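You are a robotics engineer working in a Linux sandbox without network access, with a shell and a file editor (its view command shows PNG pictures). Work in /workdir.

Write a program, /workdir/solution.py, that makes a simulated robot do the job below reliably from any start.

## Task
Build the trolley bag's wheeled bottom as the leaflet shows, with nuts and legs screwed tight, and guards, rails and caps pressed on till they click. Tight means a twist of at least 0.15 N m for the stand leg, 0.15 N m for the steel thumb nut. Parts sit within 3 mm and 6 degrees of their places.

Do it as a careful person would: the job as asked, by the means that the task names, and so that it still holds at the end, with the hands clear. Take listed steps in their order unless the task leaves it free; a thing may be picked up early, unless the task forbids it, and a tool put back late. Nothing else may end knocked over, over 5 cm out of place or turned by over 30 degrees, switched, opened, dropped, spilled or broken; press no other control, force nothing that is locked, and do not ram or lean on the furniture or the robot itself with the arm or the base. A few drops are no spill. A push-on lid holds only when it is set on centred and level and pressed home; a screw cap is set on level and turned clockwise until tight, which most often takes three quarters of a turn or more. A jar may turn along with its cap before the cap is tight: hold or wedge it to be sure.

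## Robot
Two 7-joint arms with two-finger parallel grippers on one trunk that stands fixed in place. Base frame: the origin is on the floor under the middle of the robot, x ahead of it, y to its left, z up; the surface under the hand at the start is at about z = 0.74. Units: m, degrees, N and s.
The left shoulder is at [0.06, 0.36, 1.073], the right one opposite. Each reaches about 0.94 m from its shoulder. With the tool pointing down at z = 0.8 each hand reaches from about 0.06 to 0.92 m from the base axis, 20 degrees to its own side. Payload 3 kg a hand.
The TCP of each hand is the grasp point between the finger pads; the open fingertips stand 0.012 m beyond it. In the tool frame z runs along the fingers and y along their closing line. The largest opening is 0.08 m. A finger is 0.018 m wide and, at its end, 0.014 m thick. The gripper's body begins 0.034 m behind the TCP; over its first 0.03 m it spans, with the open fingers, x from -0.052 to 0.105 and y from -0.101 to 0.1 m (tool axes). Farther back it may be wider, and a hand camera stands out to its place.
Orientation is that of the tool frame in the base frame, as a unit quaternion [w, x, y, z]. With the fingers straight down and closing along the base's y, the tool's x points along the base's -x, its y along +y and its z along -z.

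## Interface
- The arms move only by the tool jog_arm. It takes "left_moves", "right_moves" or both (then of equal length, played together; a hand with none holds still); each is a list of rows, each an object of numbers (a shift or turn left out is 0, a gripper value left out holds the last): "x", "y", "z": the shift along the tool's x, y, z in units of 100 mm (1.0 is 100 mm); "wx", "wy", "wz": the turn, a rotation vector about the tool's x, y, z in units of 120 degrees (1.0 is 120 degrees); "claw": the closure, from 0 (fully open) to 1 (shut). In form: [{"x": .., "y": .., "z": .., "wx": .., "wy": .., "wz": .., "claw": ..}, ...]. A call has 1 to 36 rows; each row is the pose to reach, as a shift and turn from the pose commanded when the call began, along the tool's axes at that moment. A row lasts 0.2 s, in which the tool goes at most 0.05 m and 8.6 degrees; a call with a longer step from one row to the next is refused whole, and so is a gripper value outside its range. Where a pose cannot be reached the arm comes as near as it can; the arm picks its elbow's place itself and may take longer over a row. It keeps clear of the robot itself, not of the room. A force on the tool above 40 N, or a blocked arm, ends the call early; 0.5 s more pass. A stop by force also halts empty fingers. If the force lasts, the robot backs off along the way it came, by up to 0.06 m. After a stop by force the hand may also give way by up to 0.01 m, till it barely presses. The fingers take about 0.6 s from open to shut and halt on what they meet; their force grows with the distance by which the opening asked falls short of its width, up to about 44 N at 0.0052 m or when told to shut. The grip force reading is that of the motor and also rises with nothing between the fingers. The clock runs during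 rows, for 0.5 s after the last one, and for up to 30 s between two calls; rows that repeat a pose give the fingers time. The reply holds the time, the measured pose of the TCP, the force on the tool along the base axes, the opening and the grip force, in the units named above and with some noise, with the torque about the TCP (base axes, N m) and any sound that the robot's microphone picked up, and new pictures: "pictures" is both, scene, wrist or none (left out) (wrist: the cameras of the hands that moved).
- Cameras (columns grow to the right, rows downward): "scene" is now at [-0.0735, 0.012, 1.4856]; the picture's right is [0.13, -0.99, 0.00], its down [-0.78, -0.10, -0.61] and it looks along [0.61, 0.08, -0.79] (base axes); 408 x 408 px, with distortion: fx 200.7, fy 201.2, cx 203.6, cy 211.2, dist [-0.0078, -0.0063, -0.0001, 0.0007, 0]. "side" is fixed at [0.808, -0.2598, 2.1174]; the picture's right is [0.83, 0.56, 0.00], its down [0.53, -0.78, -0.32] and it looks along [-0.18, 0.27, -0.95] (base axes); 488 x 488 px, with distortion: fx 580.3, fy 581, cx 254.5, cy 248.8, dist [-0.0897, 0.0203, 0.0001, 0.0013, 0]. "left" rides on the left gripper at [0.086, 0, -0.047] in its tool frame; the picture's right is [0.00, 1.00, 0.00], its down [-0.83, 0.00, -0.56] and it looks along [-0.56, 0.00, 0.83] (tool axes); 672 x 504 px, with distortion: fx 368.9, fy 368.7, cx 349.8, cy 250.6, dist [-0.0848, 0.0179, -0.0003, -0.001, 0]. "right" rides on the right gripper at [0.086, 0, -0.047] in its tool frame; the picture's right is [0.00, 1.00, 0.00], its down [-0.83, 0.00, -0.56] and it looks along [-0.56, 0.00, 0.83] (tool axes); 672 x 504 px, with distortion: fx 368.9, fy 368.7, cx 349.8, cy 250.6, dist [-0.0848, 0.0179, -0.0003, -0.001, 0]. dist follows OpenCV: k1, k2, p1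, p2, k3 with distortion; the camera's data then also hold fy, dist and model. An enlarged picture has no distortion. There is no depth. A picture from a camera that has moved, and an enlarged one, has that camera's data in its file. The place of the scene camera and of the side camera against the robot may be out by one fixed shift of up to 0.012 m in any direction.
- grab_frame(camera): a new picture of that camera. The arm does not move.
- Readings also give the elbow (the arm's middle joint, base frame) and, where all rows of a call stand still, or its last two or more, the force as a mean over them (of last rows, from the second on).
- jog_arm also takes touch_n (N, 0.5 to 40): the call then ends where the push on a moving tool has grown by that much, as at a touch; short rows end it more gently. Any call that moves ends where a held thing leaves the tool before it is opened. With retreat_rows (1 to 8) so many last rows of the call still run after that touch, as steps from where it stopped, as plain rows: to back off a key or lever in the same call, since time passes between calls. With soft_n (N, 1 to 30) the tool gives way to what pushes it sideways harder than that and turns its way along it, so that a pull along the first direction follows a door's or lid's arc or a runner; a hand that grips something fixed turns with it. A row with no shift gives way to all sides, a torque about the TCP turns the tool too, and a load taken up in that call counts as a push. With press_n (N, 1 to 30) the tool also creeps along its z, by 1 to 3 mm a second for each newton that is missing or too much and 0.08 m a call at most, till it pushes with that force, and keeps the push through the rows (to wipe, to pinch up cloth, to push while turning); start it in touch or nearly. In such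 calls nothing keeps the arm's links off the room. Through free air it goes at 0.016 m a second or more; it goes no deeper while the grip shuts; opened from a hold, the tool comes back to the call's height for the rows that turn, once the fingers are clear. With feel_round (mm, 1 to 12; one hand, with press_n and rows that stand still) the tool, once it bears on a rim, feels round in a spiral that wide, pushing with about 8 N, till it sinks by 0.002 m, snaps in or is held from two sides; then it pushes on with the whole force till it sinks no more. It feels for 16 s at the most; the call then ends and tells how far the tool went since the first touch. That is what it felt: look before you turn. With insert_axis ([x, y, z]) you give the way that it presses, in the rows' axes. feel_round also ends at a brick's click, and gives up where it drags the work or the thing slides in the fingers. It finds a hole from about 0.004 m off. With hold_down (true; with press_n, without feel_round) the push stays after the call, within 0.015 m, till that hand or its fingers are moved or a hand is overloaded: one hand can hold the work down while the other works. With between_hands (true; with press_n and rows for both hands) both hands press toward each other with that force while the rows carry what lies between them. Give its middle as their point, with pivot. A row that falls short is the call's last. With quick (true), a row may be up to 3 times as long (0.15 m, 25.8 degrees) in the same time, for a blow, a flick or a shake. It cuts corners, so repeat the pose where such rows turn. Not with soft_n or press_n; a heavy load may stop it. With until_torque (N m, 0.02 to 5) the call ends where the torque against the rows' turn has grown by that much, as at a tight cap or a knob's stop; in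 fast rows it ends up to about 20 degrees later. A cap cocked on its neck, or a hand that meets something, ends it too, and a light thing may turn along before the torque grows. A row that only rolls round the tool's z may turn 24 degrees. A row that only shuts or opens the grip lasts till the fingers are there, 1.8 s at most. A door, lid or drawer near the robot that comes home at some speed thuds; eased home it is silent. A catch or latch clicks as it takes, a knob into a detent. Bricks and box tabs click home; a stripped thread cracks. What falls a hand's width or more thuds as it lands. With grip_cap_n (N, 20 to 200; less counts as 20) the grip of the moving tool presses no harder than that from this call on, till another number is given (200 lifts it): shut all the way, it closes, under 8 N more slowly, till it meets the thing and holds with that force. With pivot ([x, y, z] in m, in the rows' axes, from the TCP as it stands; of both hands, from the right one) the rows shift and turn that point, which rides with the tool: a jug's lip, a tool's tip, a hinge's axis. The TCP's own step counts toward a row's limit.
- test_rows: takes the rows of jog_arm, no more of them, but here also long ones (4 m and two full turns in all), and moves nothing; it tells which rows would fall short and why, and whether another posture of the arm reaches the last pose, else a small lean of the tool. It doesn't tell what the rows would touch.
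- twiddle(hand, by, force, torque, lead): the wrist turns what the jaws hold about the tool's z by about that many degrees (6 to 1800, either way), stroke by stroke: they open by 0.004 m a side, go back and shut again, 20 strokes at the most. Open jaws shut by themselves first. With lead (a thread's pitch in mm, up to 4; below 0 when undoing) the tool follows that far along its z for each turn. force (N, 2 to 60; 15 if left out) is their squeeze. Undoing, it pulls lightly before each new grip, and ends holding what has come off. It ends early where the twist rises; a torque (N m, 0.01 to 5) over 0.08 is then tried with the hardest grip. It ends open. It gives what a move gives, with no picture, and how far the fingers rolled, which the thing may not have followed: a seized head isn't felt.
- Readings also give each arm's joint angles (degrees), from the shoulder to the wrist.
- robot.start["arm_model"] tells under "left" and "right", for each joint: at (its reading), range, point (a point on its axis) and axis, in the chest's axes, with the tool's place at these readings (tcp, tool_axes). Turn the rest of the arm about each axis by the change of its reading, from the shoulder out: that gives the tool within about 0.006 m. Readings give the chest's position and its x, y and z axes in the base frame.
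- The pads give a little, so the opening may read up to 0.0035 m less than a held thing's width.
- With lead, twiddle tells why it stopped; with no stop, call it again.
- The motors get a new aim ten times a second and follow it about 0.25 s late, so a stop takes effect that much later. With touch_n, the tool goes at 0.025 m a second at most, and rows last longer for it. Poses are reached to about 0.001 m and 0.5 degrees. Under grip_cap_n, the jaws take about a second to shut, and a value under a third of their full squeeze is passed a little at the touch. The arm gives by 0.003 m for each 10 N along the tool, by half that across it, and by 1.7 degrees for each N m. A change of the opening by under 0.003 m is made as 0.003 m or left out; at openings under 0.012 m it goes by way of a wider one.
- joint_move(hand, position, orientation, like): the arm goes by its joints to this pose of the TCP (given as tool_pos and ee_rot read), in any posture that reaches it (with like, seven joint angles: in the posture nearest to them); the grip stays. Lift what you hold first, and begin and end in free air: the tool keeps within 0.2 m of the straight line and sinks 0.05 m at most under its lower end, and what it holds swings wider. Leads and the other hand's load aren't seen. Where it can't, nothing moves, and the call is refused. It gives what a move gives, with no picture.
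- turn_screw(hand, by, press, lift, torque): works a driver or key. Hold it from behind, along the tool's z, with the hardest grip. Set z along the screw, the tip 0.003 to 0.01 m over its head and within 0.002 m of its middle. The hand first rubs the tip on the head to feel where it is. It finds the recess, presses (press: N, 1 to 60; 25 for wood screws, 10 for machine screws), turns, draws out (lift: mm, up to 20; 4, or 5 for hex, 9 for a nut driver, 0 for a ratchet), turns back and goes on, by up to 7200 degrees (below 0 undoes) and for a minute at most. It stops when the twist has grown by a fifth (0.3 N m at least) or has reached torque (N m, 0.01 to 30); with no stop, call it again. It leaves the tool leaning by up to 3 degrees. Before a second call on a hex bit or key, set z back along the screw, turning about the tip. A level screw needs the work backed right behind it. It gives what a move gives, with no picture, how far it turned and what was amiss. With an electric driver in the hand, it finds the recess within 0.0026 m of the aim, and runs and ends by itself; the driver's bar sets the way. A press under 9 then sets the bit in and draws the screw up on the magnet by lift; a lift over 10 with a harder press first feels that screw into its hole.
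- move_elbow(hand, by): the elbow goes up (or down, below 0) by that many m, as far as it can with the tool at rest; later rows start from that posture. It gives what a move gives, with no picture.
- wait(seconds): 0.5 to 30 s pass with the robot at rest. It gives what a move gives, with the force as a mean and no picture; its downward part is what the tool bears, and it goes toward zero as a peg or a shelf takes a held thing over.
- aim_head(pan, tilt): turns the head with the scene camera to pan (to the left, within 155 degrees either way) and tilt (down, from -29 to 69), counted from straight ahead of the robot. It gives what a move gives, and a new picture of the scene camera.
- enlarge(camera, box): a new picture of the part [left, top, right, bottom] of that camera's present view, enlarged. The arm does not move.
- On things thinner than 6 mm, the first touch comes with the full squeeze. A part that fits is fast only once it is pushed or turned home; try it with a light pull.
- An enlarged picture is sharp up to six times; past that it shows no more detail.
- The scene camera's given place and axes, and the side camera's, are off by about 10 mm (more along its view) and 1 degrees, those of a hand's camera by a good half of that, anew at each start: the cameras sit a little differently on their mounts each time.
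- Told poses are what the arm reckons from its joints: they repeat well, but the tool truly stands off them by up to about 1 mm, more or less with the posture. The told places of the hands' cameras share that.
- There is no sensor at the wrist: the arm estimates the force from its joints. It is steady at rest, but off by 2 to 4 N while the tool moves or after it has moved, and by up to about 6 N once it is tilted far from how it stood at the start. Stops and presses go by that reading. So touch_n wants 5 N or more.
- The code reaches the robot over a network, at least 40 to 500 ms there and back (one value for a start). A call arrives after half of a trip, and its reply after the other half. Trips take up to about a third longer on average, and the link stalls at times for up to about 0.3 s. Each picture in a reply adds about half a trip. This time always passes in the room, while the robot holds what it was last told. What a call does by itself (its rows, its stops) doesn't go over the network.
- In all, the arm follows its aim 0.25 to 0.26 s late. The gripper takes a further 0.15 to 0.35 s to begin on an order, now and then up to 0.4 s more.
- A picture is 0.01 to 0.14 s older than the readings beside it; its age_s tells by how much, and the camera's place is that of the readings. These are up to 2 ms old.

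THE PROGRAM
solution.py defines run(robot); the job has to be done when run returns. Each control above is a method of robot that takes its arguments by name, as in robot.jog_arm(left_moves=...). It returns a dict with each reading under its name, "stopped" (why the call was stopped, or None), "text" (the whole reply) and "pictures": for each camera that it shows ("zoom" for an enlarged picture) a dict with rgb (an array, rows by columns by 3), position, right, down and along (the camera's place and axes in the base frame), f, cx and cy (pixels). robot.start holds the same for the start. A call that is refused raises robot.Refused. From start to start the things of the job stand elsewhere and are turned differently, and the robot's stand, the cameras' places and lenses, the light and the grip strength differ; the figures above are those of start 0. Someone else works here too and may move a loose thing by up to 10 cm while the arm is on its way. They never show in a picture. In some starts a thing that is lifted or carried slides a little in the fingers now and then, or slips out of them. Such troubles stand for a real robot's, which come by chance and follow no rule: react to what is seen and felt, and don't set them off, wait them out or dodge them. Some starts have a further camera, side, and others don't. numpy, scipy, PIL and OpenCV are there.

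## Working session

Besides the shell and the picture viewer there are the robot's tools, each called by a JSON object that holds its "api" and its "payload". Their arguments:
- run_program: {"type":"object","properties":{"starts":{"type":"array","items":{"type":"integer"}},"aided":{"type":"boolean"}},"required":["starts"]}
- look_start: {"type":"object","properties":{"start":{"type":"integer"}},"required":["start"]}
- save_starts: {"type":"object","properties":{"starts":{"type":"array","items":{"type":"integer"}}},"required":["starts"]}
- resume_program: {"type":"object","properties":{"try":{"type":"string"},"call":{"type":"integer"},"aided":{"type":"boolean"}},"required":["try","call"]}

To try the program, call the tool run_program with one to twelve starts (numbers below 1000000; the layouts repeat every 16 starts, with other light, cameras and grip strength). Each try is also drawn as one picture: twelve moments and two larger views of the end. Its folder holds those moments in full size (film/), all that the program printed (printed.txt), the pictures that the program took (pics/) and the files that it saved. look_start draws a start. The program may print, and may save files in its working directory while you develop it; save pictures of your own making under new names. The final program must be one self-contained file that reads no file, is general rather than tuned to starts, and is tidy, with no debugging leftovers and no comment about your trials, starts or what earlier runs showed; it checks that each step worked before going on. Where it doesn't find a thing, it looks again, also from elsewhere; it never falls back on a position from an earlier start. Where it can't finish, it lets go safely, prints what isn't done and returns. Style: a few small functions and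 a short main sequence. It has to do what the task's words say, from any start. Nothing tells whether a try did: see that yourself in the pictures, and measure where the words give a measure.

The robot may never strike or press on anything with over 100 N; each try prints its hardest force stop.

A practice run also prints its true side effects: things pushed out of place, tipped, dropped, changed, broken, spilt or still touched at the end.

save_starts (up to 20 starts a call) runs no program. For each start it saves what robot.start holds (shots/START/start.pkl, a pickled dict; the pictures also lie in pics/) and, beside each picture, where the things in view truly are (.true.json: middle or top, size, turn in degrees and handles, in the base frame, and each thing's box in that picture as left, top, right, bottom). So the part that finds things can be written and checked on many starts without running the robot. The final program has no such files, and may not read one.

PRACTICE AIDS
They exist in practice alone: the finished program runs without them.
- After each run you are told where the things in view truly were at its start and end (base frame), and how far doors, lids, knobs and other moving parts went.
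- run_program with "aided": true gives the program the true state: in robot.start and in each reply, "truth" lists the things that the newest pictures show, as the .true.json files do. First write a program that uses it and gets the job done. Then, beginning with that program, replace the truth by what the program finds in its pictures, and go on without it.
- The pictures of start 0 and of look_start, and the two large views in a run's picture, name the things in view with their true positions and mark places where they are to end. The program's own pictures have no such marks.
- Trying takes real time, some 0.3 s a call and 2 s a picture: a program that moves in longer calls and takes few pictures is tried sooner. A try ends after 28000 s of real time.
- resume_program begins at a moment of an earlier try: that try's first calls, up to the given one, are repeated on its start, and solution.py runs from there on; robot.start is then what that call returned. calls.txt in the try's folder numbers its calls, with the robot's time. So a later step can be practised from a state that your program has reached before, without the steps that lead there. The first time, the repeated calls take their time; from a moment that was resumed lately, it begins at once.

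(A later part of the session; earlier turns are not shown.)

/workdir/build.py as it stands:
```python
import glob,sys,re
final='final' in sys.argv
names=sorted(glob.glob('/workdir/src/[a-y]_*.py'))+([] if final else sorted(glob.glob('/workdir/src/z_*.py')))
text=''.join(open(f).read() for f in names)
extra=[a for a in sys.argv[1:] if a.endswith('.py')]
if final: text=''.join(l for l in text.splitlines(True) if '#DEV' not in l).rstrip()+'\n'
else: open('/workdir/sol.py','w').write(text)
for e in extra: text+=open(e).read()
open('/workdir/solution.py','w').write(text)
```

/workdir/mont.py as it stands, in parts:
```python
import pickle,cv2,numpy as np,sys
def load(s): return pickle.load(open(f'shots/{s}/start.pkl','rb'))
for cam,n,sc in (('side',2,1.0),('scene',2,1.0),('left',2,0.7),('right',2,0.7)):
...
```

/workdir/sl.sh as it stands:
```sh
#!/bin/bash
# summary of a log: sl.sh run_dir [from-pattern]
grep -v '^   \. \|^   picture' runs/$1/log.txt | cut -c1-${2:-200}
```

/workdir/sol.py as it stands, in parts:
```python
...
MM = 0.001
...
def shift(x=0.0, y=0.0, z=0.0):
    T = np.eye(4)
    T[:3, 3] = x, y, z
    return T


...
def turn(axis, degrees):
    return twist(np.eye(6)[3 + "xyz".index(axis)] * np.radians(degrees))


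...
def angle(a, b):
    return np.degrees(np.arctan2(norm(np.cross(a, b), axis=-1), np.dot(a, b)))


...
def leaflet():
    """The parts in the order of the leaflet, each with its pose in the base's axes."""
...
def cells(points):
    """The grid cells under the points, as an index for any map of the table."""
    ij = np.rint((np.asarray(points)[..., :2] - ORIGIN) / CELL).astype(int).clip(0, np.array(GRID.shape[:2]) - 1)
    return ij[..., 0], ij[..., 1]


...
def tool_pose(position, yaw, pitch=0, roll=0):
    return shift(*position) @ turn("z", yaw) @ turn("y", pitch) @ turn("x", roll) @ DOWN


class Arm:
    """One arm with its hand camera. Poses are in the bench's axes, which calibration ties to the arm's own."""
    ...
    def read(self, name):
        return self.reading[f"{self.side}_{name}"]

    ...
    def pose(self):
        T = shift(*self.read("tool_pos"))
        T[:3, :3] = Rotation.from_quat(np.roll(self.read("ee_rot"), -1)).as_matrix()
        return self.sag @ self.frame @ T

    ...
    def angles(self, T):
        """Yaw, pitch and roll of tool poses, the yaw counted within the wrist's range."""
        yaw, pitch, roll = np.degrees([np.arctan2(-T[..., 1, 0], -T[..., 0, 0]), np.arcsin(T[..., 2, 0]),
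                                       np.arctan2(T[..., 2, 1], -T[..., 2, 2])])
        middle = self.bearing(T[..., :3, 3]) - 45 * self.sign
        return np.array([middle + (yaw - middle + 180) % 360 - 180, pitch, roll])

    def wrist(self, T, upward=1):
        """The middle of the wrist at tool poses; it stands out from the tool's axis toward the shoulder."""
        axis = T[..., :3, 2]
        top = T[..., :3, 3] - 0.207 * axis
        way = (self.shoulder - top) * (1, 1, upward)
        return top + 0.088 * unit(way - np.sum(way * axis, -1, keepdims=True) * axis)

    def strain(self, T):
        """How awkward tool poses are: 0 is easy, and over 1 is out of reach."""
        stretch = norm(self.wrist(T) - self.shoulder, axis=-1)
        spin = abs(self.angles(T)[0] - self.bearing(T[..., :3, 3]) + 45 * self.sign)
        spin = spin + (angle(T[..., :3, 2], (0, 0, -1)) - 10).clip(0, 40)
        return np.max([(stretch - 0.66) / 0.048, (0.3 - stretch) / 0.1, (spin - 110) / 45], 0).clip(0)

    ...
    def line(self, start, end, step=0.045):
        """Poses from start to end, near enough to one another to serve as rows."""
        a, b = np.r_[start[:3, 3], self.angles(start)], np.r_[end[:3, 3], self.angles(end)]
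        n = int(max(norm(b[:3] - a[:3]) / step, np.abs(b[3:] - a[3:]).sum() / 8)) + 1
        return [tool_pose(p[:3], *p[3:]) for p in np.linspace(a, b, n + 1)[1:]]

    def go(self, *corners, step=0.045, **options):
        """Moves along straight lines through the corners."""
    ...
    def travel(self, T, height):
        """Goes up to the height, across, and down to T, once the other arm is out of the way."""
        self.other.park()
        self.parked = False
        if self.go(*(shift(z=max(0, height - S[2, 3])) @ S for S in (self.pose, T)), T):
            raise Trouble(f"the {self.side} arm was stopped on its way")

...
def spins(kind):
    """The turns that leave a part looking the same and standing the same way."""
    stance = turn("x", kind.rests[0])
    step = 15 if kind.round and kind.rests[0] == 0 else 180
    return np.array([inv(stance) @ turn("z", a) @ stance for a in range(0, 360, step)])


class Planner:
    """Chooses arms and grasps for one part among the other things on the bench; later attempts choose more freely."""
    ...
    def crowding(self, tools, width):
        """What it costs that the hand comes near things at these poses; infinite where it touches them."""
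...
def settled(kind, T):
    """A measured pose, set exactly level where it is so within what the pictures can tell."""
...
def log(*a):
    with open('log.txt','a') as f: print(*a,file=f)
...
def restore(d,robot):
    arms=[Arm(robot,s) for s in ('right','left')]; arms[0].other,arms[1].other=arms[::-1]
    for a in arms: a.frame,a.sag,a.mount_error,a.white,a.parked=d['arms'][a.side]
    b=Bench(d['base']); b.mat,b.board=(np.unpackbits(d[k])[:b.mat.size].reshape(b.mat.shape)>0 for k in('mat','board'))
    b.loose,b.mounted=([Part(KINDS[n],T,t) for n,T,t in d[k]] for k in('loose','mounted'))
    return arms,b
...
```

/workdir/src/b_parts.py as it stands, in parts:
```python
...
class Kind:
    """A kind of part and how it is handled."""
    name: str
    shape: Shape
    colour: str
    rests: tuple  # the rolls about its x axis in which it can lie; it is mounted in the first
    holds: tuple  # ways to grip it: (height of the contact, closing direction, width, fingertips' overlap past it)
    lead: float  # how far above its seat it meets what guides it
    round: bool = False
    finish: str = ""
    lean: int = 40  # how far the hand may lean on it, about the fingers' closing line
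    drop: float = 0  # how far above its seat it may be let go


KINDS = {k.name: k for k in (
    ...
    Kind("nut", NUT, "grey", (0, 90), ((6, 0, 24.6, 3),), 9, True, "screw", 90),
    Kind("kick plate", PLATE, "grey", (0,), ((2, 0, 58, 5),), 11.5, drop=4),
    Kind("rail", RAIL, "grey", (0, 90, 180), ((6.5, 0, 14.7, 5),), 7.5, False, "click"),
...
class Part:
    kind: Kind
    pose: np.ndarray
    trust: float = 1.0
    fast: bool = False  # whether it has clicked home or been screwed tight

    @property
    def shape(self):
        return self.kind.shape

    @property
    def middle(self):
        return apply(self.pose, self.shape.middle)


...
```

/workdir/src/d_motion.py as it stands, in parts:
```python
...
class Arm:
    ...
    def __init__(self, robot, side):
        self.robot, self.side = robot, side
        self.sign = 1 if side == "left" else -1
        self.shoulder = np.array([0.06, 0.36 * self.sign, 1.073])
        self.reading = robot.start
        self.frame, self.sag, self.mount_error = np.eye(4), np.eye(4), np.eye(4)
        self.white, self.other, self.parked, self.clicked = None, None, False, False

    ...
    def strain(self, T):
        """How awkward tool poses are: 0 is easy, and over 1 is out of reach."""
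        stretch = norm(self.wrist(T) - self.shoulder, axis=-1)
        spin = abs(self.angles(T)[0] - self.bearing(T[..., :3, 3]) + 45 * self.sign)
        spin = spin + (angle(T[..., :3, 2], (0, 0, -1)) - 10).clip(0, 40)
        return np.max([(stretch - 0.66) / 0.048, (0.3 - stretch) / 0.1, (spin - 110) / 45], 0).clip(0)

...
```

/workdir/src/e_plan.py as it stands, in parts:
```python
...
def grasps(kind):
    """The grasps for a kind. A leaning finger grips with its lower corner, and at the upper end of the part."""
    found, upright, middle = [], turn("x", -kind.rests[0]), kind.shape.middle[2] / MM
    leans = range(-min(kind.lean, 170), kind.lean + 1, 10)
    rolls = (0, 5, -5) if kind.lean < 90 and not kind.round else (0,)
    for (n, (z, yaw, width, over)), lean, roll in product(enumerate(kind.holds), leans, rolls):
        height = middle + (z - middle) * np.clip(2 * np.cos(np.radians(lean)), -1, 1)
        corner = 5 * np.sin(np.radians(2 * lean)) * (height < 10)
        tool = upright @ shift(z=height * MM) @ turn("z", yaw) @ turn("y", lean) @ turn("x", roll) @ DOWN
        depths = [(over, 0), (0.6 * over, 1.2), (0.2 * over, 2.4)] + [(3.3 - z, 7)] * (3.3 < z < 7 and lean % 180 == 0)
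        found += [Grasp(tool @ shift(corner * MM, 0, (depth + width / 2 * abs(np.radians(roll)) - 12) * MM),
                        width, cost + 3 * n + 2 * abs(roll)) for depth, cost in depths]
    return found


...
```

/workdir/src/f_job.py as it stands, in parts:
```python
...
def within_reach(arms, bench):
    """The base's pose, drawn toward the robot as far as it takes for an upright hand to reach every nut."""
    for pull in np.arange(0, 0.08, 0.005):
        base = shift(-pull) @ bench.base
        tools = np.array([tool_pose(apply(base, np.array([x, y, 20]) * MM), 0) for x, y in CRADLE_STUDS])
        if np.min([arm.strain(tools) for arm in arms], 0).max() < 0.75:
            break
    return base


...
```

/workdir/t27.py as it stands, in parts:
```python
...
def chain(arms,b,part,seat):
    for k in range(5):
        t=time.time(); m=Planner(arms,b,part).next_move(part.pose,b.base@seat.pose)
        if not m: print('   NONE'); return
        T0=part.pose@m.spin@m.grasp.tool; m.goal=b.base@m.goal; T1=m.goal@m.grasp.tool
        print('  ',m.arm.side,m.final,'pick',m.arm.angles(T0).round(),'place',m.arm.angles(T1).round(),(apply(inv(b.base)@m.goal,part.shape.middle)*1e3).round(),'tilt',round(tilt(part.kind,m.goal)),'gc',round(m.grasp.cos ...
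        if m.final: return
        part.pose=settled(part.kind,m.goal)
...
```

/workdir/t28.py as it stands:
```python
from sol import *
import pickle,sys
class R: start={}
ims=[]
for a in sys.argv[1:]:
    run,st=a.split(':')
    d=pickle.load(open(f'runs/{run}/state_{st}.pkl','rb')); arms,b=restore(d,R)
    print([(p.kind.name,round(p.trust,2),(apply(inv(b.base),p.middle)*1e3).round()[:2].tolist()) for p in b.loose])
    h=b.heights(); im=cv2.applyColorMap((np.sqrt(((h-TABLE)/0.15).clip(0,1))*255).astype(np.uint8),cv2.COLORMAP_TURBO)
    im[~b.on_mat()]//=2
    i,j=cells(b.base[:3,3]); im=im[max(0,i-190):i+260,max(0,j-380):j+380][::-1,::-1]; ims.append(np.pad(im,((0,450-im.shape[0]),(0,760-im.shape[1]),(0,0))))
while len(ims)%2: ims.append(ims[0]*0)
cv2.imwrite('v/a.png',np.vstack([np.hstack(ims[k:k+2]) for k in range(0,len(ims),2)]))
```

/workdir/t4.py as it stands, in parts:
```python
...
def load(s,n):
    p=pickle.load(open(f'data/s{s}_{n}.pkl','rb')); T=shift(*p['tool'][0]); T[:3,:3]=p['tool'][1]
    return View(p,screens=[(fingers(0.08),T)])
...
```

```bash
cd /workdir && python3 build.py && time python3 t27.py 6:6 6:3 6:2
```

```text
6 6 kick plate [ 845. -132.  756.] 0
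      cost inf direct inf start inf finish 1.3 0
   NONE
6 3 nut [ 853. -290.  746.] 26
      cost inf direct inf start inf finish 4.8 0
   NONE
6 3 nut [ 628. -254.  753.] 0
      cost 14.9 direct 43.7 start 0.1 finish 4.8 424
   right False pick [17. -0.  0.] place [44. -0.  0.] [-150.  -50.  -22.] tilt 0 gc 0 0 1.5s
      cost 4.9 direct 4.9 start 0.0 finish 4.8 0
   left True pick [-31.  -0.   0.] place [29. -0.  0.] [-13. 108.  11.] tilt 0 gc 0 60 0.3s
6 3 nut [ 660. -317.  745.] 0
      cost 15.2 direct inf start 0.4 finish 4.8 424
   right False pick [46. -0.  0.] place [44. -0.  0.] [-150.  -50.  -22.] tilt 0 gc 0 0 1.8s
      cost 4.9 direct 4.9 start 0.0 finish 4.8 0
   left True pick [-31.  -0.   0.] place [29. -0.  0.] [-13. 108.  11.] tilt 0 gc 0 60 0.3s
6 2 nut [ 853. -290.  746.] 26
      cost inf direct inf start inf finish 5.4 0
   NONE
6 2 nut [ 571. -268.  746.] 0
      cost 22.5 direct inf start 7.0 finish 5.4 430
   right False pick [ 7. -0.  0.] place [45. -0.  0.] [-150.  -50.  -22.] tilt 0 gc 7 0 1.9s
      cost 5.4 direct 5.4 start 0.0 finish 5.4 0
   left True pick [-30.  -0.   0.] place [30. -0.  0.] [ 87. 108.  11.] tilt 0 gc 0 60 0.4s
6 2 nut [ 661. -316.  745.] 0
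      cost 15.9 direct inf start 0.4 finish 5.4 430
   right False pick [55. -0.  0.] place [45. -0.  0.] [-150.  -50.  -22.] tilt 0 gc 0 0 1.9s
      cost 5.4 direct 5.4 start 0.0 finish 5.4 0
   left True pick [-30.  -0.   0.] place [30. -0.  0.] [ 87. 108.  11.] tilt 0 gc 0 60 0.4s
6 2 nut [ 629. -253.  753.] 0
      cost 15.5 direct inf start 0.0 finish 5.4 430
   right False pick [ 5. -0.  0.] place [45. -0.  0.] [-150.  -50.  -22.] tilt 0 gc 0 0 1.9s
      cost 5.4 direct 5.4 start 0.0 finish 5.4 0
   left True pick [-30.  -0.   0.] place [30. -0.  0.] [ 87. 108.  11.] tilt 0 gc 0 60 0.3s
real	0m12.528s
user	0m12.556s
sys	0m0.335s
```

```bash
cd /workdir && cat > t29.py <<'EOF'
from sol import *
import pickle,sys
class R: start={}
run,st,idx=sys.argv[1],sys.argv[2],int(sys.argv[3])
d=pickle.load(open(f'runs/{run}/state_{st}.pkl','rb')); seat=leaflet()[int(st)]
arms,b=restore(d,R)
part=[p for p in b.loose if p.kind is seat.kind and p.trust>.5][idx]
part.pose=settled(part.kind,part.pose); print(part.middle, part.pose.round(3))
P=Planner(arms,b,part); rows=[]
for g in P.grasps:
    if g.cost%1>0.01 and g.cost<7 and 0: continue
    tools=part.pose@P.spins@g.tool
    for arm in arms[:1]:
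        s0,s1=arm.strain(tools),arm.strain(shift(z=.08)@tools); w=arm.wrist(tools,upward=0); cr=P.crowding(tools,g.width)
        st_=norm(arm.wrist(tools)-arm.shoulder,axis=-1)
        for k in range(len(tools)):
            lean=angle(tools[k,:3,2],(0,0,-1))
            if lean<64: rows.append((max(s0[k],s1[k]),s0[k],s1[k],st_[k],lean,*arm.angles(tools[k]),w[k,2]-P.wrist_floor[cells(w[k])],cr[k],g.cost))
rows=np.array(sorted(rows))
print('best strain'); print(rows[:12].round(3))
print('best free'); print(rows[np.isfinite(rows[:,9])][:12].round(3))
EOF
python3 t29.py 018_start6 6 0; python3 t29.py 018_start6 3 0; python3 t28.py 018_start6:3 018_start6:6
```

```text
[ 0.84484654 -0.13229069  0.75601828] [[-0.005 -1.     0.     0.845]
 [ 1.    -0.005  0.    -0.132]
 [ 0.     0.     1.     0.754]
 [ 0.     0.     0.     1.   ]]
best strain
[[  0.903   0.903   0.627   0.703  40.259  90.273 -40.     -5.      0.095     inf  12.4  ]
 [  0.912   0.912   0.676   0.704  30.376  90.273 -30.     -5.      0.114     inf  12.4  ]
 [  0.917   0.917   0.638   0.704  40.259  90.273 -40.     -5.      0.093     inf  11.2  ]
 [  0.926   0.926   0.686   0.704  30.376  90.273 -30.     -5.      0.112     inf  11.2  ]
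 [  0.931   0.931   0.649   0.705  40.259  90.273 -40.     -5.      0.091     inf  10.   ]
 [  0.941   0.941   0.696   0.705  30.376  90.273 -30.     -5.      0.11      inf  10.   ]
 [  0.974   0.974   0.77    0.707  20.591  90.273 -20.     -5.      0.115     inf  12.4  ]
 [  0.988   0.988   0.779   0.707  20.591  90.273 -20.     -5.      0.113     inf  11.2  ]
 [  1.001   1.001   0.789   0.708  20.591  90.273 -20.     -5.      0.111     inf  10.   ]
 [  1.087   1.087   0.908   0.712  11.169  90.273 -10.     -5.      0.125     inf  12.4  ]
 [  1.087   1.087   0.936   0.712  11.169 -89.727  10.      5.      0.125     inf  12.4  ]
 [  1.099   1.099   0.915   0.713  11.169  90.273 -10.     -5.      0.123     inf  11.2  ]]
best free
[[  1.228   1.228   1.02    0.719  30.     90.273 -30.      0.      0.123   0.      2.4  ]
 [  1.238   1.238   1.025   0.719  30.     90.273 -30.      0.      0.121   0.      1.2  ]
 [  1.248   1.248   1.031   0.72   30.     90.273 -30.      0.      0.12    0.      0.   ]
 [  1.294   1.294   1.118   0.722  20.     90.273 -20.      0.      0.125   0.      2.4  ]
 [  1.294   1.294   1.13    0.722  20.    -89.727  20.      0.      0.125   0.      2.4  ]
 [  1.303   1.303   1.123   0.723  20.     90.273 -20.      0.      0.123   0.      1.2  ]
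 [  1.303   1.303   1.131   0.723  20.    -89.727  20.      0.      0.123   0.      1.2  ]
 [  1.312   1.312   1.128   0.723  20.     90.273 -20.      0.      0.122   0.      0.   ]
 [  1.312   1.312   1.132   0.723  20.    -89.727  20.      0.      0.122   0.      0.   ]
 [  1.351   1.351   1.351   0.719  30.    -89.727  30.      0.      0.123   0.      2.4  ]
 [  1.352   1.352   1.352   0.719  30.    -89.727  30.      0.      0.121   0.      1.2  ]
 [  1.354   1.354   1.354   0.72   30.    -89.727  30.      0.      0.12    0.      0.   ]]
[ 0.85271474 -0.28986945  0.74563697] [[ 0.976  0.197 -0.097  0.853]
 [-0.22   0.876 -0.43  -0.287]
 [ 0.     0.441  0.898  0.74 ]
 [ 0.     0.     0.     1.   ]]
best strain
[[  0.      0.      0.      0.629  50.23  112.829  41.84  -30.835   0.016     inf   2.4  ]
 [  0.      0.      0.      0.629  56.918  -7.51  -48.229  34.977   0.006     inf   2.4  ]
 [  0.      0.      0.      0.63   50.23  112.829  41.84  -30.835   0.015     inf   1.2  ]
 [  0.      0.      0.      0.63   56.918  -7.51  -48.229  34.977   0.005     inf   1.2  ]
 [  0.      0.      0.      0.63   41.771 118.927  33.082 -27.113   0.034     inf   2.4  ]
 [  0.      0.      0.      0.631  59.059 104.841  50.175 -36.602  -0.003     inf   2.4  ]
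 [  0.      0.      0.      0.631  50.23  112.829  41.84  -30.835   0.014     inf   0.   ]
 [  0.      0.      0.      0.631  56.918  -7.51  -48.229  34.977   0.005     inf   0.   ]
 [  0.      0.      0.      0.631  41.771 118.927  33.082 -27.113   0.033     inf   1.2  ]
 [  0.      0.      0.      0.632  59.059 104.841  50.175 -36.602  -0.003     inf   1.2  ]
 [  0.      0.      0.      0.632  41.771 118.927  33.082 -27.113   0.032     inf   0.   ]
 [  0.      0.      0.      0.633  59.059 104.841  50.175 -36.602  -0.004     inf   0.   ]]
best free
[]
[('nut', 0.68, [132.0, -411.0]), ('handle', 0.78, [-55.0, -256.0]), ('kick plate', 0.75, [123.0, -254.0]), ('rail', 0.91, [52.0, -255.0]), ('rail', 0.7, [2.0, -256.0]), ('nut', 0.47, [247.0, -104.0]), ('guard', 0.87, [-43.0, 410.0]), ('guard', 0.82, [-48.0, 298.0]), ('collar', 0.78, [-164.0, 355.0]), ('collar', 0.73, [-153.0, 460.0]), ('leg', 0.78, [-113.0, 219.0]), ('wheel', 0.67, [21.0, 211.0]), ('wheel', 0.72, [111.0, 212.0]), ('leg', 0.78, [24.0, 305.0]), ('nut', 0.74, [-93.0, -377.0]), ('nut', 0.74, [-60.0, -440.0]), ('cap', 0.85, [-120.0, -283.0]), ('cap', 0.86, [-121.0, -223.0])]
[('nut', 0.45, [244.0, -187.0]), ('kick plate', 0.75, [121.0, -256.0]), ('nut', 0.75, [128.0, -412.0]), ('rail', 0.9, [51.0, -258.0]), ('rail', 0.85, [2.0, -256.0]), ('nut', 0.6, [245.0, -107.0]), ('collar', 0.76, [-162.0, 355.0]), ('handle', 0.8, [-56.0, -257.0]), ('leg', 0.83, [-113.0, 220.0]), ('cap', 0.82, [-121.0, -282.0]), ('cap', 0.8, [-122.0, -222.0]), ('guard', 0.88, [-47.0, 297.0]), ('guard', 0.83, [-40.0, 408.0]), ('wheel', 0.8, [22.0, 209.0]), ('wheel', 0.79, [112.0, 209.0]), ('leg', 0.84, [26.0, 303.0]), ('collar', 0.62, [-150.0, 458.0]), ('nut', 0.36, [253.0, 58.0])]
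```

View /workdir/v/a.png

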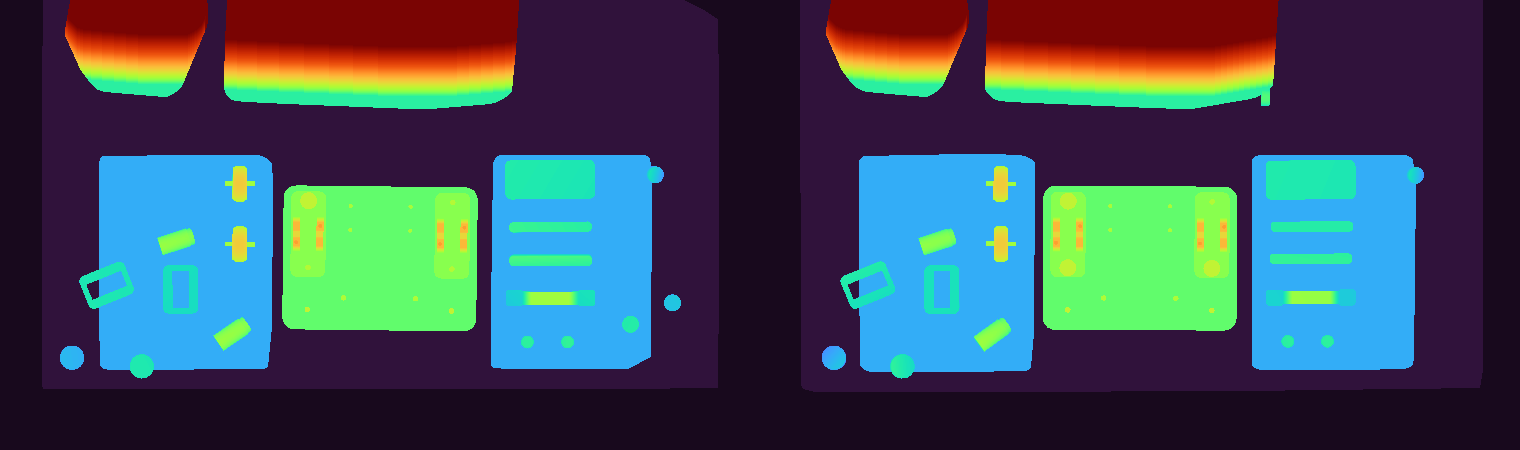

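```bash
cd /workdir && cat e4.py | head -60; python3 - <<'EOF'
import pickle
d=pickle.load(open('/workdir/runs/019_start3/reach.pkl','rb'))
print(type(d),len(d)); print(d[:2] if isinstance(d,list) else list(d.items())[:2])
EOF
```

```text
def run(robot):
    global note
    d=_pk.load(open('/workdir/runs/011_start0/state_hover2.pkl','rb')); arms,bench=restore(d,robot)
    arm=arms[1]
    note=lambda *a:None
    def st(tag):
        r=arm.reading; extra=[l[:200] for l in r['text'].split('\n') if l and not l.startswith(('left_','right_','left j','right j','chest','head','time'))]
        log(tag,arm.angles(arm.pose)[0].round(1),(arm.pose[:3,3]*1e3).round(1),arm.read('contact_force'),arm.read('wrist_torque')[2],arm.opening,*extra)
    arm.jog([{'z':-0.04}]); arm.jog([{'wz':-20/120}]); st('open')
    arm.jog([{'wz':-2/120}]); st('back2');arm.jog([{'wz':2/120}]); st('fwd2'); arm.jog([{'wz':2/120}]); st('fwd2')
    arm.grip(0); st('closed')
    arm.jog([{'z':0.06}]); st('press')
    for k in range(12):
        arm.jog([{'wz':1.5/120}]); st('cw')
    arm.reading=robot.wait(seconds=1); st('wait')
    for k in range(16):
        arm.jog([{'wz':-1.5/120}]); st('ccw')
    arm.jog([{'z':-0.06}]); st('unpress')
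    arm.grip(0.031); st('open'); arm.go(above(arm.pose,0.04)); arm.look()
<class 'list'> 429
[(0.38, -0.3, -90, -45, np.float64(0.5555555555555556), 11, 'every row is in reach'), (0.38, -0.3, -90, -30, np.float64(0.5555555555555556), 10, 'every row is in reach')]
```

```bash
cd /workdir && ls runs/019_start3; grep -l reach.pkl *.py; cat $(grep -l reach.pkl e*.py | head -1) | tail -30; python3 - <<'EOF'
import sys; sys.path.insert(0,'/workdir')
from sol import *
import pickle
class R: start={}
a=Arm(R,'right')
d=pickle.load(open('/workdir/runs/019_start3/reach.pkl','rb'))
for r in d:
    if r[0]>0.8: print(r[:4],round(r[4],2),r[6][:60]) if r[4]>0.7 and -60<r[2]<120 else 0
EOF
```

```text
calls.txt
film
film.png
log.txt
pics
printed.txt
reach.pkl
solution.py
e1.py

def run(robot):
    arm=Arm(robot,'right'); arm.other=Arm(robot,'left'); arm.other.other=arm
    arm.travel(tool_pose((0.5,-0.2,0.95),20),1.0)
    out=[]; first=0
    for x,y in product((0.38,0.5,0.62,0.74),(-0.3,-0.1,0.1,0.25)):
        for dy in (-90,-45,0,45,90,135,180):
            for pitch in (-45,-30,30,50,62):
                p=np.array([x,y,0.79]); T=tool_pose(p,arm.bearing(p)+dy,pitch)
                if arm.strain(T)>1.5: continue
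                path=arm.line(arm.pose,shift(z=.08)@T,0.1); path=path[::-1][::2][::-1]+[T]
                r=robot.test_rows(right_moves=arm.rows(path))
                out.append((x,y,dy,pitch,arm.strain(T),len(path),r['text']))
    _pk.dump(out,open('reach.pkl','wb'))
```

```bash
cd /workdir && cat > e1.py <<'EOF'

def run(robot):
    arm=Arm(robot,'right'); arm.other=Arm(robot,'left'); arm.other.other=arm
    for yaw,y,z,pitches in ((90,-0.132,0.765,(0,-15,-30)),(-90,-0.132,0.765,(0,15)),(0,-0.132,0.765,(0,-20)),(0,0.0,0.79,(0,)),(45,0.0,0.79,(0,))):
      arm.travel(tool_pose((0.7,y,0.9),yaw),0.95)
      for pitch in pitches:
        lo,hi=0.72,0.95
        for _ in range(7):
            x=(lo+hi)/2; T=tool_pose((x,y,z),yaw,pitch)
            r=robot.test_rows(right_moves=arm.rows(arm.line(arm.pose,T,0.05)))
            ok='every row is in reach' in r['text']
            if ok: lo=x
            else: hi=x; why=r['text']
        T=tool_pose((lo,y,z),yaw,pitch)
        log('limit',yaw,y,pitch,round(lo,4),round(norm(arm.wrist(T)-arm.shoulder),4),why[:300])
    arm.travel(tool_pose((0.8,-0.132,0.85),90),0.95)
    for x in np.arange(0.83,0.885,0.005):
        T=tool_pose((x,-0.132,0.85),90); arm.go(T); log('go',round(x,3),round(norm(arm.wrist(T)-arm.shoulder),4),((arm.pose-T)[:3,3]*1e3).round(1),arm.angles(arm.pose).round(1),arm.read('joint angles'),arm.read('contact_force'))
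EOF
python3 build.py e1.py
```

```text
(no output)
```

{"api": "run_program", "payload": {"starts": [3], "aided": true}}

```text
start 3: the program ran to its end; ended at 52 s after 83 calls; force stops 0; side effects: none; picture: runs/020_start3/film.png
truly, at the start (base frame, m): wheel cradle middle [0.688, 0.45, 0.772], turned -6.0 degrees; trolley wheel middle [0.74, 0.232, 0.776], turned 2.0 degrees; red leg collar middle [0.479, 0.485, 0.744], turned 162.0 degrees; wheel cradle middle [0.805, 0.339, 0.77], turned -26.0 degrees; trolley wheel middle [0.65, 0.232, 0.776], turned 2.0 degrees; red leg collar middle [0.476, 0.349, 0.752], turned -58.0 degrees; kick plate middle [0.745, -0.235, 0.758], turned -90.0 degrees; teal grab handle middle [0.569, -0.235, 0.762], turned -90.0 degrees; steel thumb nut middle [0.476, -0.402, 0.746], turned 44.0 degrees; steel thumb nut middle [0.702, -0.346, 0.754], turned -142.0 degrees; steel thumb nut middle [0.472, -0.305, 0.754], turned -74.0 degrees; steel thumb nut middle [0.555, -0.367, 0.754], turned -39.0 degrees; red wheel guard middle [0.582, 0.408, 0.752], turned -90.0 degrees; red wheel guard middle [0.588, 0.329, 0.752], turned 92.0 degrees; stand leg middle [0.677, 0.302, 0.762], turned 52.0 degrees; stand leg middle [0.472, 0.289, 0.762], turned 87.0 degrees
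truly, at the end (base frame, m): wheel cradle middle [0.688, 0.45, 0.772], turned -6.0 degrees; trolley wheel middle [0.74, 0.232, 0.776], turned 2.0 degrees; red leg collar middle [0.479, 0.485, 0.744], turned 162.0 degrees; wheel cradle middle [0.805, 0.339, 0.77], turned -26.0 degrees; trolley wheel middle [0.65, 0.232, 0.776], turned 2.0 degrees; red leg collar middle [0.476, 0.349, 0.752], turned -58.0 degrees; kick plate middle [0.745, -0.235, 0.758], turned -90.0 degrees; teal grab handle middle [0.569, -0.235, 0.762], turned -90.0 degrees; steel thumb nut middle [0.476, -0.402, 0.746], turned 44.0 degrees; steel thumb nut middle [0.702, -0.346, 0.754], turned -142.0 degrees; steel thumb nut middle [0.472, -0.305, 0.754], turned -74.0 degrees; steel thumb nut middle [0.555, -0.367, 0.754], turned -39.0 degrees; red wheel guard middle [0.582, 0.408, 0.752], turned -90.0 degrees; red wheel guard middle [0.588, 0.329, 0.752], turned 92.0 degrees; stand leg middle [0.677, 0.302, 0.762], turned 52.0 degrees; stand leg middle [0.472, 0.289, 0.762], turned 87.0 degrees
```

```bash
cd /workdir && ./sl.sh 020_start3 330
```

```text
limit 90 -0.132 0 0.8296 0.7218 right hand would fall short: row 4 (row 4: the arm is stretched; short by 0.005 m and 0.0 degrees; no clear posture reaches the last pose from here; it does with the tool turned by [0.0, -30.0, 0.0] degrees about the base axes)
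limit 90 -0.132 -15 0.8422 0.7224 right hand would fall short: row 4 (row 4: the arm is stretched; short by 0.005 m and 0.0 degrees; no clear posture reaches the last pose from here; it does with the tool turned by [0.0, -29.0, -8.0] degrees about the base axes)
limit 90 -0.132 -30 0.8476 0.722 right hand would fall short: row 5 (row 5: the arm is stretched; short by 0.004 m and 1.0 degrees; no clear posture reaches the last pose from here; it does with the tool turned by [0.0, -26.0, -15.0] degrees about the base axes)
limit -90 -0.132 0 0.8296 0.7218 right hand would fall short: row 4 (row 4: the arm is stretched; short by 0.006 m and 0.0 degrees; no clear posture reaches the last pose from here; it does with the tool turned by [21.0, -21.0, 0.0] degrees about the base axes)
limit -90 -0.132 15 0.8404 0.7206 right hand would fall short: row 4 (row 4: the arm is stretched; short by 0.004 m and 0.0 degrees; no clear posture reaches the last pose from here; it does with the tool turned by [21.0, -21.0, -6.0] degrees about the base axes)
limit 0 -0.132 0 0.8296 0.7218 right hand would fall short: row 4 (row 4: the arm is stretched; short by 0.005 m and 0.0 degrees; no clear posture reaches the last pose from here; it does with the tool turned by [21.0, -21.0, 0.0] degrees about the base axes)
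limit 0 -0.132 -20 0.8871 0.7209 right hand would fall short: row 5 (row 5: the arm is stretched; short by 0.005 m and 0.0 degrees; no clear posture reaches the last pose from here)
limit 0 0.0 0 0.7811 0.722 right hand would fall short: row 3 (row 3: the arm is stretched; short by 0.006 m and 0.0 degrees; no clear posture reaches the last pose from here; it does with the tool turned by [21.0, -21.0, 0.0] degrees about the base axes)
limit 45 0.0 0 0.7811 0.722 right hand would fall short: row 3 (row 3: the arm is stretched; short by 0.005 m and 0.0 degrees; no clear posture reaches the last pose from here; it does with the tool turned by [21.0, -21.0, 0.0] degrees about the base axes)
go 0.83 0.7152 [-0.7 -0.7  0.9] [90.  -0.2  0. ] [11.2, 69.9, 13.1, 40.0, -12.9, 71.0, -70.0] [0.2, 0.3, -0.7]
go 0.835 0.72 [-1.   0.  -0.6] [90.2 -0.1 -0.2] [14.0, 80.4, 11.5, 20.4, -11.5, 79.4, -72.1] [1.1, 0.1, -0.2]
go 0.84 0.7248 [-6.  -0.1 -0.3] [90.2 -0.1 -0.2] [14.0, 80.4, 11.5, 20.4, -11.5, 79.4, -72.1] [1.3, 0.1, -0.2]
go 0.845 0.7296 [-11.   -0.1  -0.3] [90.2 -0.1 -0.2] [14.0, 80.4, 11.5, 20.4, -11.5, 79.4, -72.1] [1.2, 0.1, -0.1]
go 0.85 0.7344 [-15.1  -0.3  -0.4] [90.2 -0.1 -0.2] [13.7, 78.9, 11.4, 23.3, -11.5, 78.1, -71.9] [0.9, 0.3, 0.2]
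go 0.855 0.7392 [-20.2  -0.2  -0.4] [90.2 -0.1 -0.2] [13.7, 78.9, 11.4, 23.2, -11.5, 78.1, -71.9] [0.7, 0.2, 0.3]
go 0.86 0.744 [-25.2  -0.1  -0.3] [90.2  0.  -0.2] [13.3, 76.6, 11.0, 27.4, -11.1, 76.3, -71.6] [0.5, 0.2, 0.2]
go 0.865 0.7488 [-30.   -1.   -0.3] [90.2 -0.1 -0.2] [13.2, 76.4, 11.1, 27.7, -11.1, 76.2, -71.7] [0.9, 0.3, -0.3]
go 0.87 0.7536 [-35.   -1.   -0.3] [90.2 -0.1 -0.2] [13.2, 76.4, 11.1, 27.7, -11.1, 76.2, -71.7] [0.9, 0.4, -0.4]
go 0.875 0.7585 [-40.   -1.   -0.3] [90.2  0.  -0.2] [13.2, 76.4, 11.1, 27.7, -11.1, 76.2, -71.7] [0.8, 0.4, -0.4]
go 0.88 0.7633 [-45.   -1.   -0.3] [90.2  0.  -0.2] [13.2, 76.4, 11.1, 27.7, -11.1, 76.2, -71.7] [0.9, 0.4, -0.4]
go 0.885 0.7681 [-50.   -1.   -0.3] [90.2  0.  -0.2] [13.2, 76.4, 11.1, 27.7, -11.1, 76.2, -71.7] [1.0, 0.3, -0.4]
```

```bash
cd /workdir && python3 - <<'EOF'
import re
def sub(f,a,b,n=1):
    s=open(f).read(); assert s.count(a)>=1,(f,a); open(f,'w').write(s.replace(a,b) if n==0 else s.replace(a,b,n))
sub('src/d_motion.py','(stretch - 0.66) / 0.048','(stretch - 0.66) / 0.053')
sub('src/b_parts.py','''    drop: float = 0  # how far above its seat it may be let go
''','''    drop: float = 0  # how far above its seat it may be let go
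    along: tuple = (0,)  # where along its length it may be gripped
''')
sub('src/b_parts.py','11.5, drop=4)','11.5, drop=4, along=(0, 40, -40))')
sub('src/e_plan.py','''    for (n, (z, yaw, width, over)), lean, roll in product(enumerate(kind.holds), leans, rolls):''','''    for (n, (z, yaw, width, over)), x, lean, roll in product(enumerate(kind.holds), kind.along, leans, rolls):''')
sub('src/e_plan.py','upright @ shift(z=height * MM) @ turn("z", yaw)','upright @ shift(x * MM, 0, height * MM) @ turn("z", yaw)')
sub('src/e_plan.py','cost + 3 * n + 2 * abs(roll))','cost + 3 * n + 2 * abs(roll) + abs(x) / 10)')
sub('src/f_job.py','.max() < 0.75:','.max() < 0.68:')
EOF
python3 build.py; python3 t27.py 6:6; cat t15.py
```

```text
6 6 kick plate [ 845. -132.  756.] 0
      cost inf direct inf start inf finish 1.1 0
   NONE
from sol import *
import sys,glob,pickle,json,time
cal=pickle.load(open('cal9b.pkl','rb'))
ims=[]
for s in map(int,sys.argv[1:]):
    b=None; VV=[]
    for side in ('right','left'):
        E,base=cal[s,side]
        if b is None: b=Bench(levelled(base)); b.base[2,3]=TABLE+BASE_HEIGHT
        F=shift(*b.base[:3,3]-base[:3,3])
        V=[v for v in map(reload,sorted(glob.glob(f'runs/009_start{s}/p0*.pkl'))) if v.p['side']==side and v.p['tag'] in('survey','high')]
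        for v in V: v.told=F@v.told; v.screens=[(fingers(0.08,.5),v.told@inv(CAMERA))]; v.pose=v.told@E; v.white=mat_colour(v)
        VV+=V
    for v in VV: b.colours(v,v.white)
    t=time.time()
    for v in VV:
        if v.p['tag']=='survey': b.notice(v,v.white)
    from collections import Counter
    print(s,round(time.time()-t),Counter(p.kind.name for p in b.loose))
    print([(p.kind.name,round(p.trust,2),round(tilt(p.kind,p.pose))) for p in b.loose])
    h=b.heights(); im=cv2.applyColorMap(((h-TABLE)*3000).clip(0,255).astype(np.uint8),cv2.COLORMAP_JET); im[~b.on_mat()]//=2
    for p in b.loose: i,j=cells(p.middle); cv2.putText(im,p.kind.name[:5],(int(j),int(i)),0,.4,(255,255,255))
    ims.append(im[60:620,120:1000])
cv2.imwrite('v/a.png',np.vstack([np.hstack(ims[k:k+2]) for k in range(0,len(ims),2)]))
```

```bash
cd /workdir && python3 t29.py 018_start6 6 0 | tail -14; grep -n "kick plate" runs/018_start6/log.txt | head; cat shots/6/pics/*side*.true.json 2>/dev/null | head -c 1500; ls shots | head -30
```

```text
 [  0.826   0.826   0.612   0.704  30.376  90.273 -30.     -5.      0.114     inf  12.4  ]]
best free
[[  1.011   1.011   0.824   0.714  30.     90.273 -30.      0.      0.125   0.      6.4  ]
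 [  1.019   1.019   0.829   0.714  30.     90.273 -30.      0.      0.123   1.5     5.2  ]
 [  1.042   1.042   0.885   0.715  20.     90.273 -20.      0.      0.14    0.      6.4  ]
 [  1.05    1.05    0.888   0.716  20.     90.273 -20.      0.      0.138   0.      5.2  ]
 [  1.057   1.057   0.892   0.716  20.     90.273 -20.      0.      0.136   0.      4.   ]
 [  1.069   1.069   1.069   0.715  20.    -89.727  20.      0.      0.14    0.      6.4  ]
 [  1.07    1.07    1.07    0.716  20.    -89.727  20.      0.      0.138   0.      5.2  ]
 [  1.072   1.072   1.072   0.716  20.    -89.727  20.      0.      0.136   0.      4.   ]
 [  1.112   1.112   0.923   0.719  30.     90.273 -30.      0.      0.123   0.      2.4  ]
 [  1.121   1.121   0.984   0.719  10.    -89.727  10.      0.      0.137   0.      6.4  ]
 [  1.121   1.121   0.984   0.719  10.     90.273 -10.      0.      0.137   0.      6.4  ]
 [  1.121   1.121   0.929   0.719  30.     90.273 -30.      0.      0.121   0.      1.2  ]]
38:[('nut', 0.68, 26), ('handle', 0.78, 3), ('kick plate', 0.75, 1), ('rail', 0.91, 1), ('rail', 0.7, 14), ('nut', 0.81, 2), ('nut', 0.79, 2), ('nut', 0.77, 10), ('cap', 0.84, 0), ('cap', 0.85, 1), ('nut', 0.47, 37), ('wheel', 0.7, 1), ('guard', 0.87, 1), ('cradle', 0.7, 0), ('cradle', 0.68, 1), ('guard', 0.82, 1), ('collar', 0.78, 1), ('collar', 0.73, 2), ('leg', 0.78, 92), ('wheel', 0.67, 2), ('leg', 0.78, 91)]
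341:[('nut', 0.47, 37), ('nut', 0.72, 29), ('nut', 0.79, 1), ('kick plate', 0.78, 1), ('rail', 0.92, 1), ('rail', 0.93, 1), ('wheel', 0.72, 3), ('guard', 0.86, 2), ('collar', 0.73, 2), ('guard', 0.9, 0), ('handle', 0.81, 0), ('wheel', 0.73, 0), ('collar', 0.74, 1), ('leg', 0.83, 96), ('leg', 0.76, 95), ('cap', 0.83, 1), ('cap', 0.83, 1)]
377:[('nut', 0.45, 91), ('kick plate', 0.75, 0), ('nut', 0.81, 6), ('nut', 0.75, 26), ('rail', 0.9, 1), ('rail', 0.85, 2), ('nut', 0.6, 44), ('collar', 0.76, 11), ('handle', 0.8, 1), ('leg', 0.83, 95), ('cap', 0.82, 0), ('cap', 0.8, 1), ('guard', 0.88, 0), ('guard', 0.83, 4), ('wheel', 0.8, 1), ('wheel', 0.79, 2), ('leg', 0.84, 92), ('collar', 0.62, 9)]
488:   picture 75 inspect kick plate
490:   picture 76 inspect kick plate
491:measure kick plate [ 844.3 -133.5  757.5] 0.0 0.2 [0.91, 0.9]
492:TROUBLE kick plate there is no way to take the kick plate
516:[('nut', 0.45, 91), ('nut', 0.6, 44), ('nut', 0.69, 28), ('kick plate', 0.8, 1), ('rail', 0.92, 1), ('rail', 0.93, 1), ('nut', 0.35, 88), ('wheel', 0.72, 2), ('guard', 0.85, 2), ('collar', 0.73, 4), ('guard', 0.89, 0), ('handle', 0.81, 0), ('wheel', 0.71, 1), ('collar', 0.74, 1), ('leg', 0.82, 96), ('leg', 0.77, 95), ('cap', 0.81, 1), ('cap', 0.79, 1)]
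520:   picture 86 inspect kick plate
522:   picture 87 inspect kick plate
{"time_s": 0.0, "things": [{"name": "wheel cradle", "centre": [0.815, 0.508, 0.772], "size": [0.052, 0.128, 0.049], "yaw": -90.0, "tilt": 0, "foot_top_z": [0.748, 0.797], "box": [377, 188, 415, 234]}, {"name": "trolley wheel", "centre": [0.84, 0.332, 0.776], "size": [0.054, 0.054, 0.044], "yaw": 2.0, "tilt": 90, "foot_top_z": [0.749, 0.803], "box": [342, 238, 359, 258]}, {"name": "red leg collar", "centre": [0.567, 0.479, 0.752], "size": [0.036, 0.034, 0.009], "yaw": 1.0, "tilt": 0, "foot_top_z": [0.748, 0.757], "box": [333, 137, 346, 149]}, {"name": "wheel cradle", "centre": [0.885, 0.436, 0.772], "size": [0.052, 0.128, 0.049], "yaw": -97.0, "tilt": 0, "foot_top_z": [0.748, 0.797], "box": [371, 221, 406, 268]}, {"name": "trolley wheel", "centre": [0.75, 0.332, 0.776], "size": [0.054, 0.054, 0.044], "yaw": 3.0, "tilt": 90, "foot_top_z": [0.749, 0.803], "box": [324, 210, 340, 229]}, {"name": "red leg collar", "centre": [0.581, 0.583, 0.744], "size": [0.036, 0.034, 0.009], "yaw": -133.0, "tilt": 0, "foot_top_z": [0.74, 0.749], "box": [365, 125, 378, 138]}, {"name": "kick plate", "centre": [0.845, -0.135, 0.758], "size": [0.134, 0.058, 0.004], "yaw": -90.0, "tilt": 0, "foot_top_z": [0.756, 0.76], "box": [173, 318, 226, 363]}, {"name": "teal grab handle", "centre": [0.669, -0.135, 0.762], "size": [0.134, 0.024, 0.028], "yaw": -90.0, "tilt": 0, "foot_top_z": [0.748, 0.776], "box": [144, 267, 191, 299]}, {"name": "steel thumb nut", "centre": [0.85, -0.291, 0.752], "size": [0.026, 00
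1
10
11
12
13
14
15
2
3
4
5
6
7
8
9
```

```bash
cd /workdir && python3 - <<'EOF'
import pickle
for s in range(1,16):
    d=pickle.load(open(f'shots/{s}/start.pkl','rb'))
    print(s,[ (k,d[k]) for k in d if 'chest' in k and 'axes' not in k], d['arm_model']['right'].keys() if s==1 else '')
def sub(f,a,b,n=1):
    s=open(f).read(); assert s.count(a)>=1,(f,a); open(f,'w').write(s.replace(a,b) if n==0 else s.replace(a,b,n))
sub('src/d_motion.py','(stretch - 0.66) / 0.053','(stretch - 0.66) / 0.055')
sub('src/b_parts.py','along=(0, 40, -40)','along=(0, 48, -48)')
sub('src/f_job.py','.max() < 0.68:','.max() < 0.65:')
sub('src/d_motion.py','''        self.shoulder = np.array([0.06, 0.36 * self.sign, 1.073])
''','')
sub('src/d_motion.py','''    @property
    def opening(self):''','''    @property
    def shoulder(self):
        return self.frame[:3, 3] + (0.06, 0.36 * self.sign, 1.073)

    @property
    def opening(self):''')
EOF
python3 build.py; python3 t27.py 6:6; time python3 t15.py 0 8 13 4
```

```text
1 [('chest position', [-0.0, 0.0001, 1.0731])] dict_keys(['at', 'range', 'point', 'axis', 'slides', 'tcp', 'tool_axes'])
2 [('chest position', [-0.0001, -0.0001, 1.073])] 
3 [('chest position', [0.0, 0.0001, 1.0729])] 
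4 [('chest position', [0.0001, 0.0001, 1.0731])] 
5 [('chest position', [0.0001, 0.0001, 1.0728])] 
6 [('chest position', [-0.0002, 0.0001, 1.0729])] 
7 [('chest position', [-0.0, 0.0001, 1.073])] 
8 [('chest position', [0.0001, -0.0002, 1.073])] 
9 [('chest position', [-0.0, -0.0, 1.073])] 
10 [('chest position', [-0.0001, -0.0001, 1.0732])] 
11 [('chest position', [-0.0001, 0.0001, 1.0732])] 
12 [('chest position', [0.0001, 0.0003, 1.0732])] 
13 [('chest position', [0.0002, 0.0001, 1.073])] 
14 [('chest position', [-0.0, 0.0, 1.073])] 
15 [('chest position', [-0.0001, 0.0002, 1.073])] 
6 6 kick plate [ 845. -132.  756.] 0
      cost inf direct inf start 9.8 finish 1.1 3
   NONETraceback (most recent call last):
  File "/workdir/t15.py", line 8, in <module>
    E,base=cal[s,side]
           ~~~^^^^^^^^
KeyError: (0, 'left')

real	0m1.174s
user	0m1.402s
sys	0m0.056s
```

```bash
cd /workdir && sed -i 's/rolls = (0, 5, -5) if/rolls = (0, 3, -3) if/' src/e_plan.py && python3 build.py && python3 - <<'EOF'
from t27 import *
for st,name,mid in ((6,'kick plate',(0.845,-0.135,0.758)),(6,'kick plate',(0.847,-0.133,0.7572)),(3,'nut',(0.850,-0.291,0.752))):
    d=pickle.load(open(f'runs/018_start6/state_{st}.pkl','rb')); seat=leaflet()[int(st)]
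    arms,b=restore(d,R); part=[p for p in b.loose if p.kind is seat.kind and p.trust>.5][0]
    part.pose=settled(part.kind,part.pose); part.pose=shift(*mid-part.middle)@part.pose; print(name)
    chain(arms,b,part,seat)
EOF
time python3 t15.py 8 13 4 9
```

```text
kick plate
      cost inf direct inf start 9.7 finish 1.1 3
   NONE
kick plate
      cost inf direct inf start 11.6 finish 1.1 3
   NONE
nut
      cost 19.2 direct inf start 1.9 finish 4.8 424
   right False pick [-77.  -7.  13.] place [ 44. -30.   0.] [-150.  100.  -22.] tilt 0 gc 0.0 0 1.9s
      cost 4.8 direct 4.8 start 0.0 finish 4.8 0
   left True pick [-16.  -0.   0.] place [29. -0.  0.] [-13. 108.  11.] tilt 0 gc 0.0 60 0.4s
8 16 Counter({'nut': 4, 'cradle': 2, 'rail': 2, 'cap': 2, 'collar': 2, 'leg': 2, 'wheel': 2, 'guard': 2, 'kick plate': 1, 'handle': 1})
[('cradle', 0.58, 0), ('cradle', 0.53, 5), ('nut', 0.86, 9), ('nut', 0.84, 3), ('nut', 0.83, 2), ('nut', 0.79, 18), ('kick plate', 0.88, 1), ('rail', 0.88, 2), ('rail', 0.76, 6), ('handle', 0.86, 1), ('cap', 0.88, 177), ('cap', 0.88, 1), ('collar', 0.73, 3), ('collar', 0.7, 8), ('leg', 0.74, 92), ('leg', 0.68, 93), ('wheel', 0.65, 1), ('wheel', 0.63, 1), ('guard', 0.86, 0), ('guard', 0.84, 1)]
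13 13 Counter({'nut': 4, 'cradle': 2, 'rail': 2, 'cap': 2, 'collar': 2, 'leg': 2, 'wheel': 2, 'guard': 2, 'kick plate': 1, 'handle': 1})
[('cradle', 0.77, 1), ('cradle', 0.73, 1), ('nut', 0.85, 10), ('nut', 0.83, 2), ('nut', 0.82, 1), ('nut', 0.8, 4), ('kick plate', 0.86, 1), ('rail', 0.8, 6), ('rail', 0.8, 7), ('handle', 0.77, 2), ('cap', 0.89, 3), ('cap', 0.85, 176), ('collar', 0.83, 1), ('collar', 0.74, 18), ('leg', 0.86, 94), ('leg', 0.84, 94), ('wheel', 0.73, 4), ('wheel', 0.7, 3), ('guard', 0.89, 2), ('guard', 0.86, 2)]
4 12 Counter({'nut': 4, 'cradle': 2, 'rail': 2, 'cap': 2, 'collar': 2, 'leg': 2, 'wheel': 2, 'guard': 2, 'kick plate': 1, 'handle': 1})
[('cradle', 0.69, 0), ('cradle', 0.67, 0), ('nut', 0.81, 12), ('nut', 0.78, 2), ('nut', 0.7, 12), ('nut', 0.52, 20), ('kick plate', 0.83, 2), ('rail', 0.77, 3), ('rail', 0.74, 7), ('handle', 0.77, 2), ('cap', 0.81, 6), ('cap', 0.76, 3), ('collar', 0.76, 15), ('collar', 0.7, 7), ('leg', 0.75, 95), ('leg', 0.7, 98), ('wheel', 0.71, 4), ('wheel', 0.68, 1), ('guard', 0.87, 3), ('guard', 0.86, 1)]Traceback (most recent call last):
  File "/workdir/t15.py", line 8, in <module>
    E,base=cal[s,side]
           ~~~^^^^^^^^
KeyError: (9, 'left')

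real	0m47.284s
user	0m49.741s
sys	0m1.519s
```

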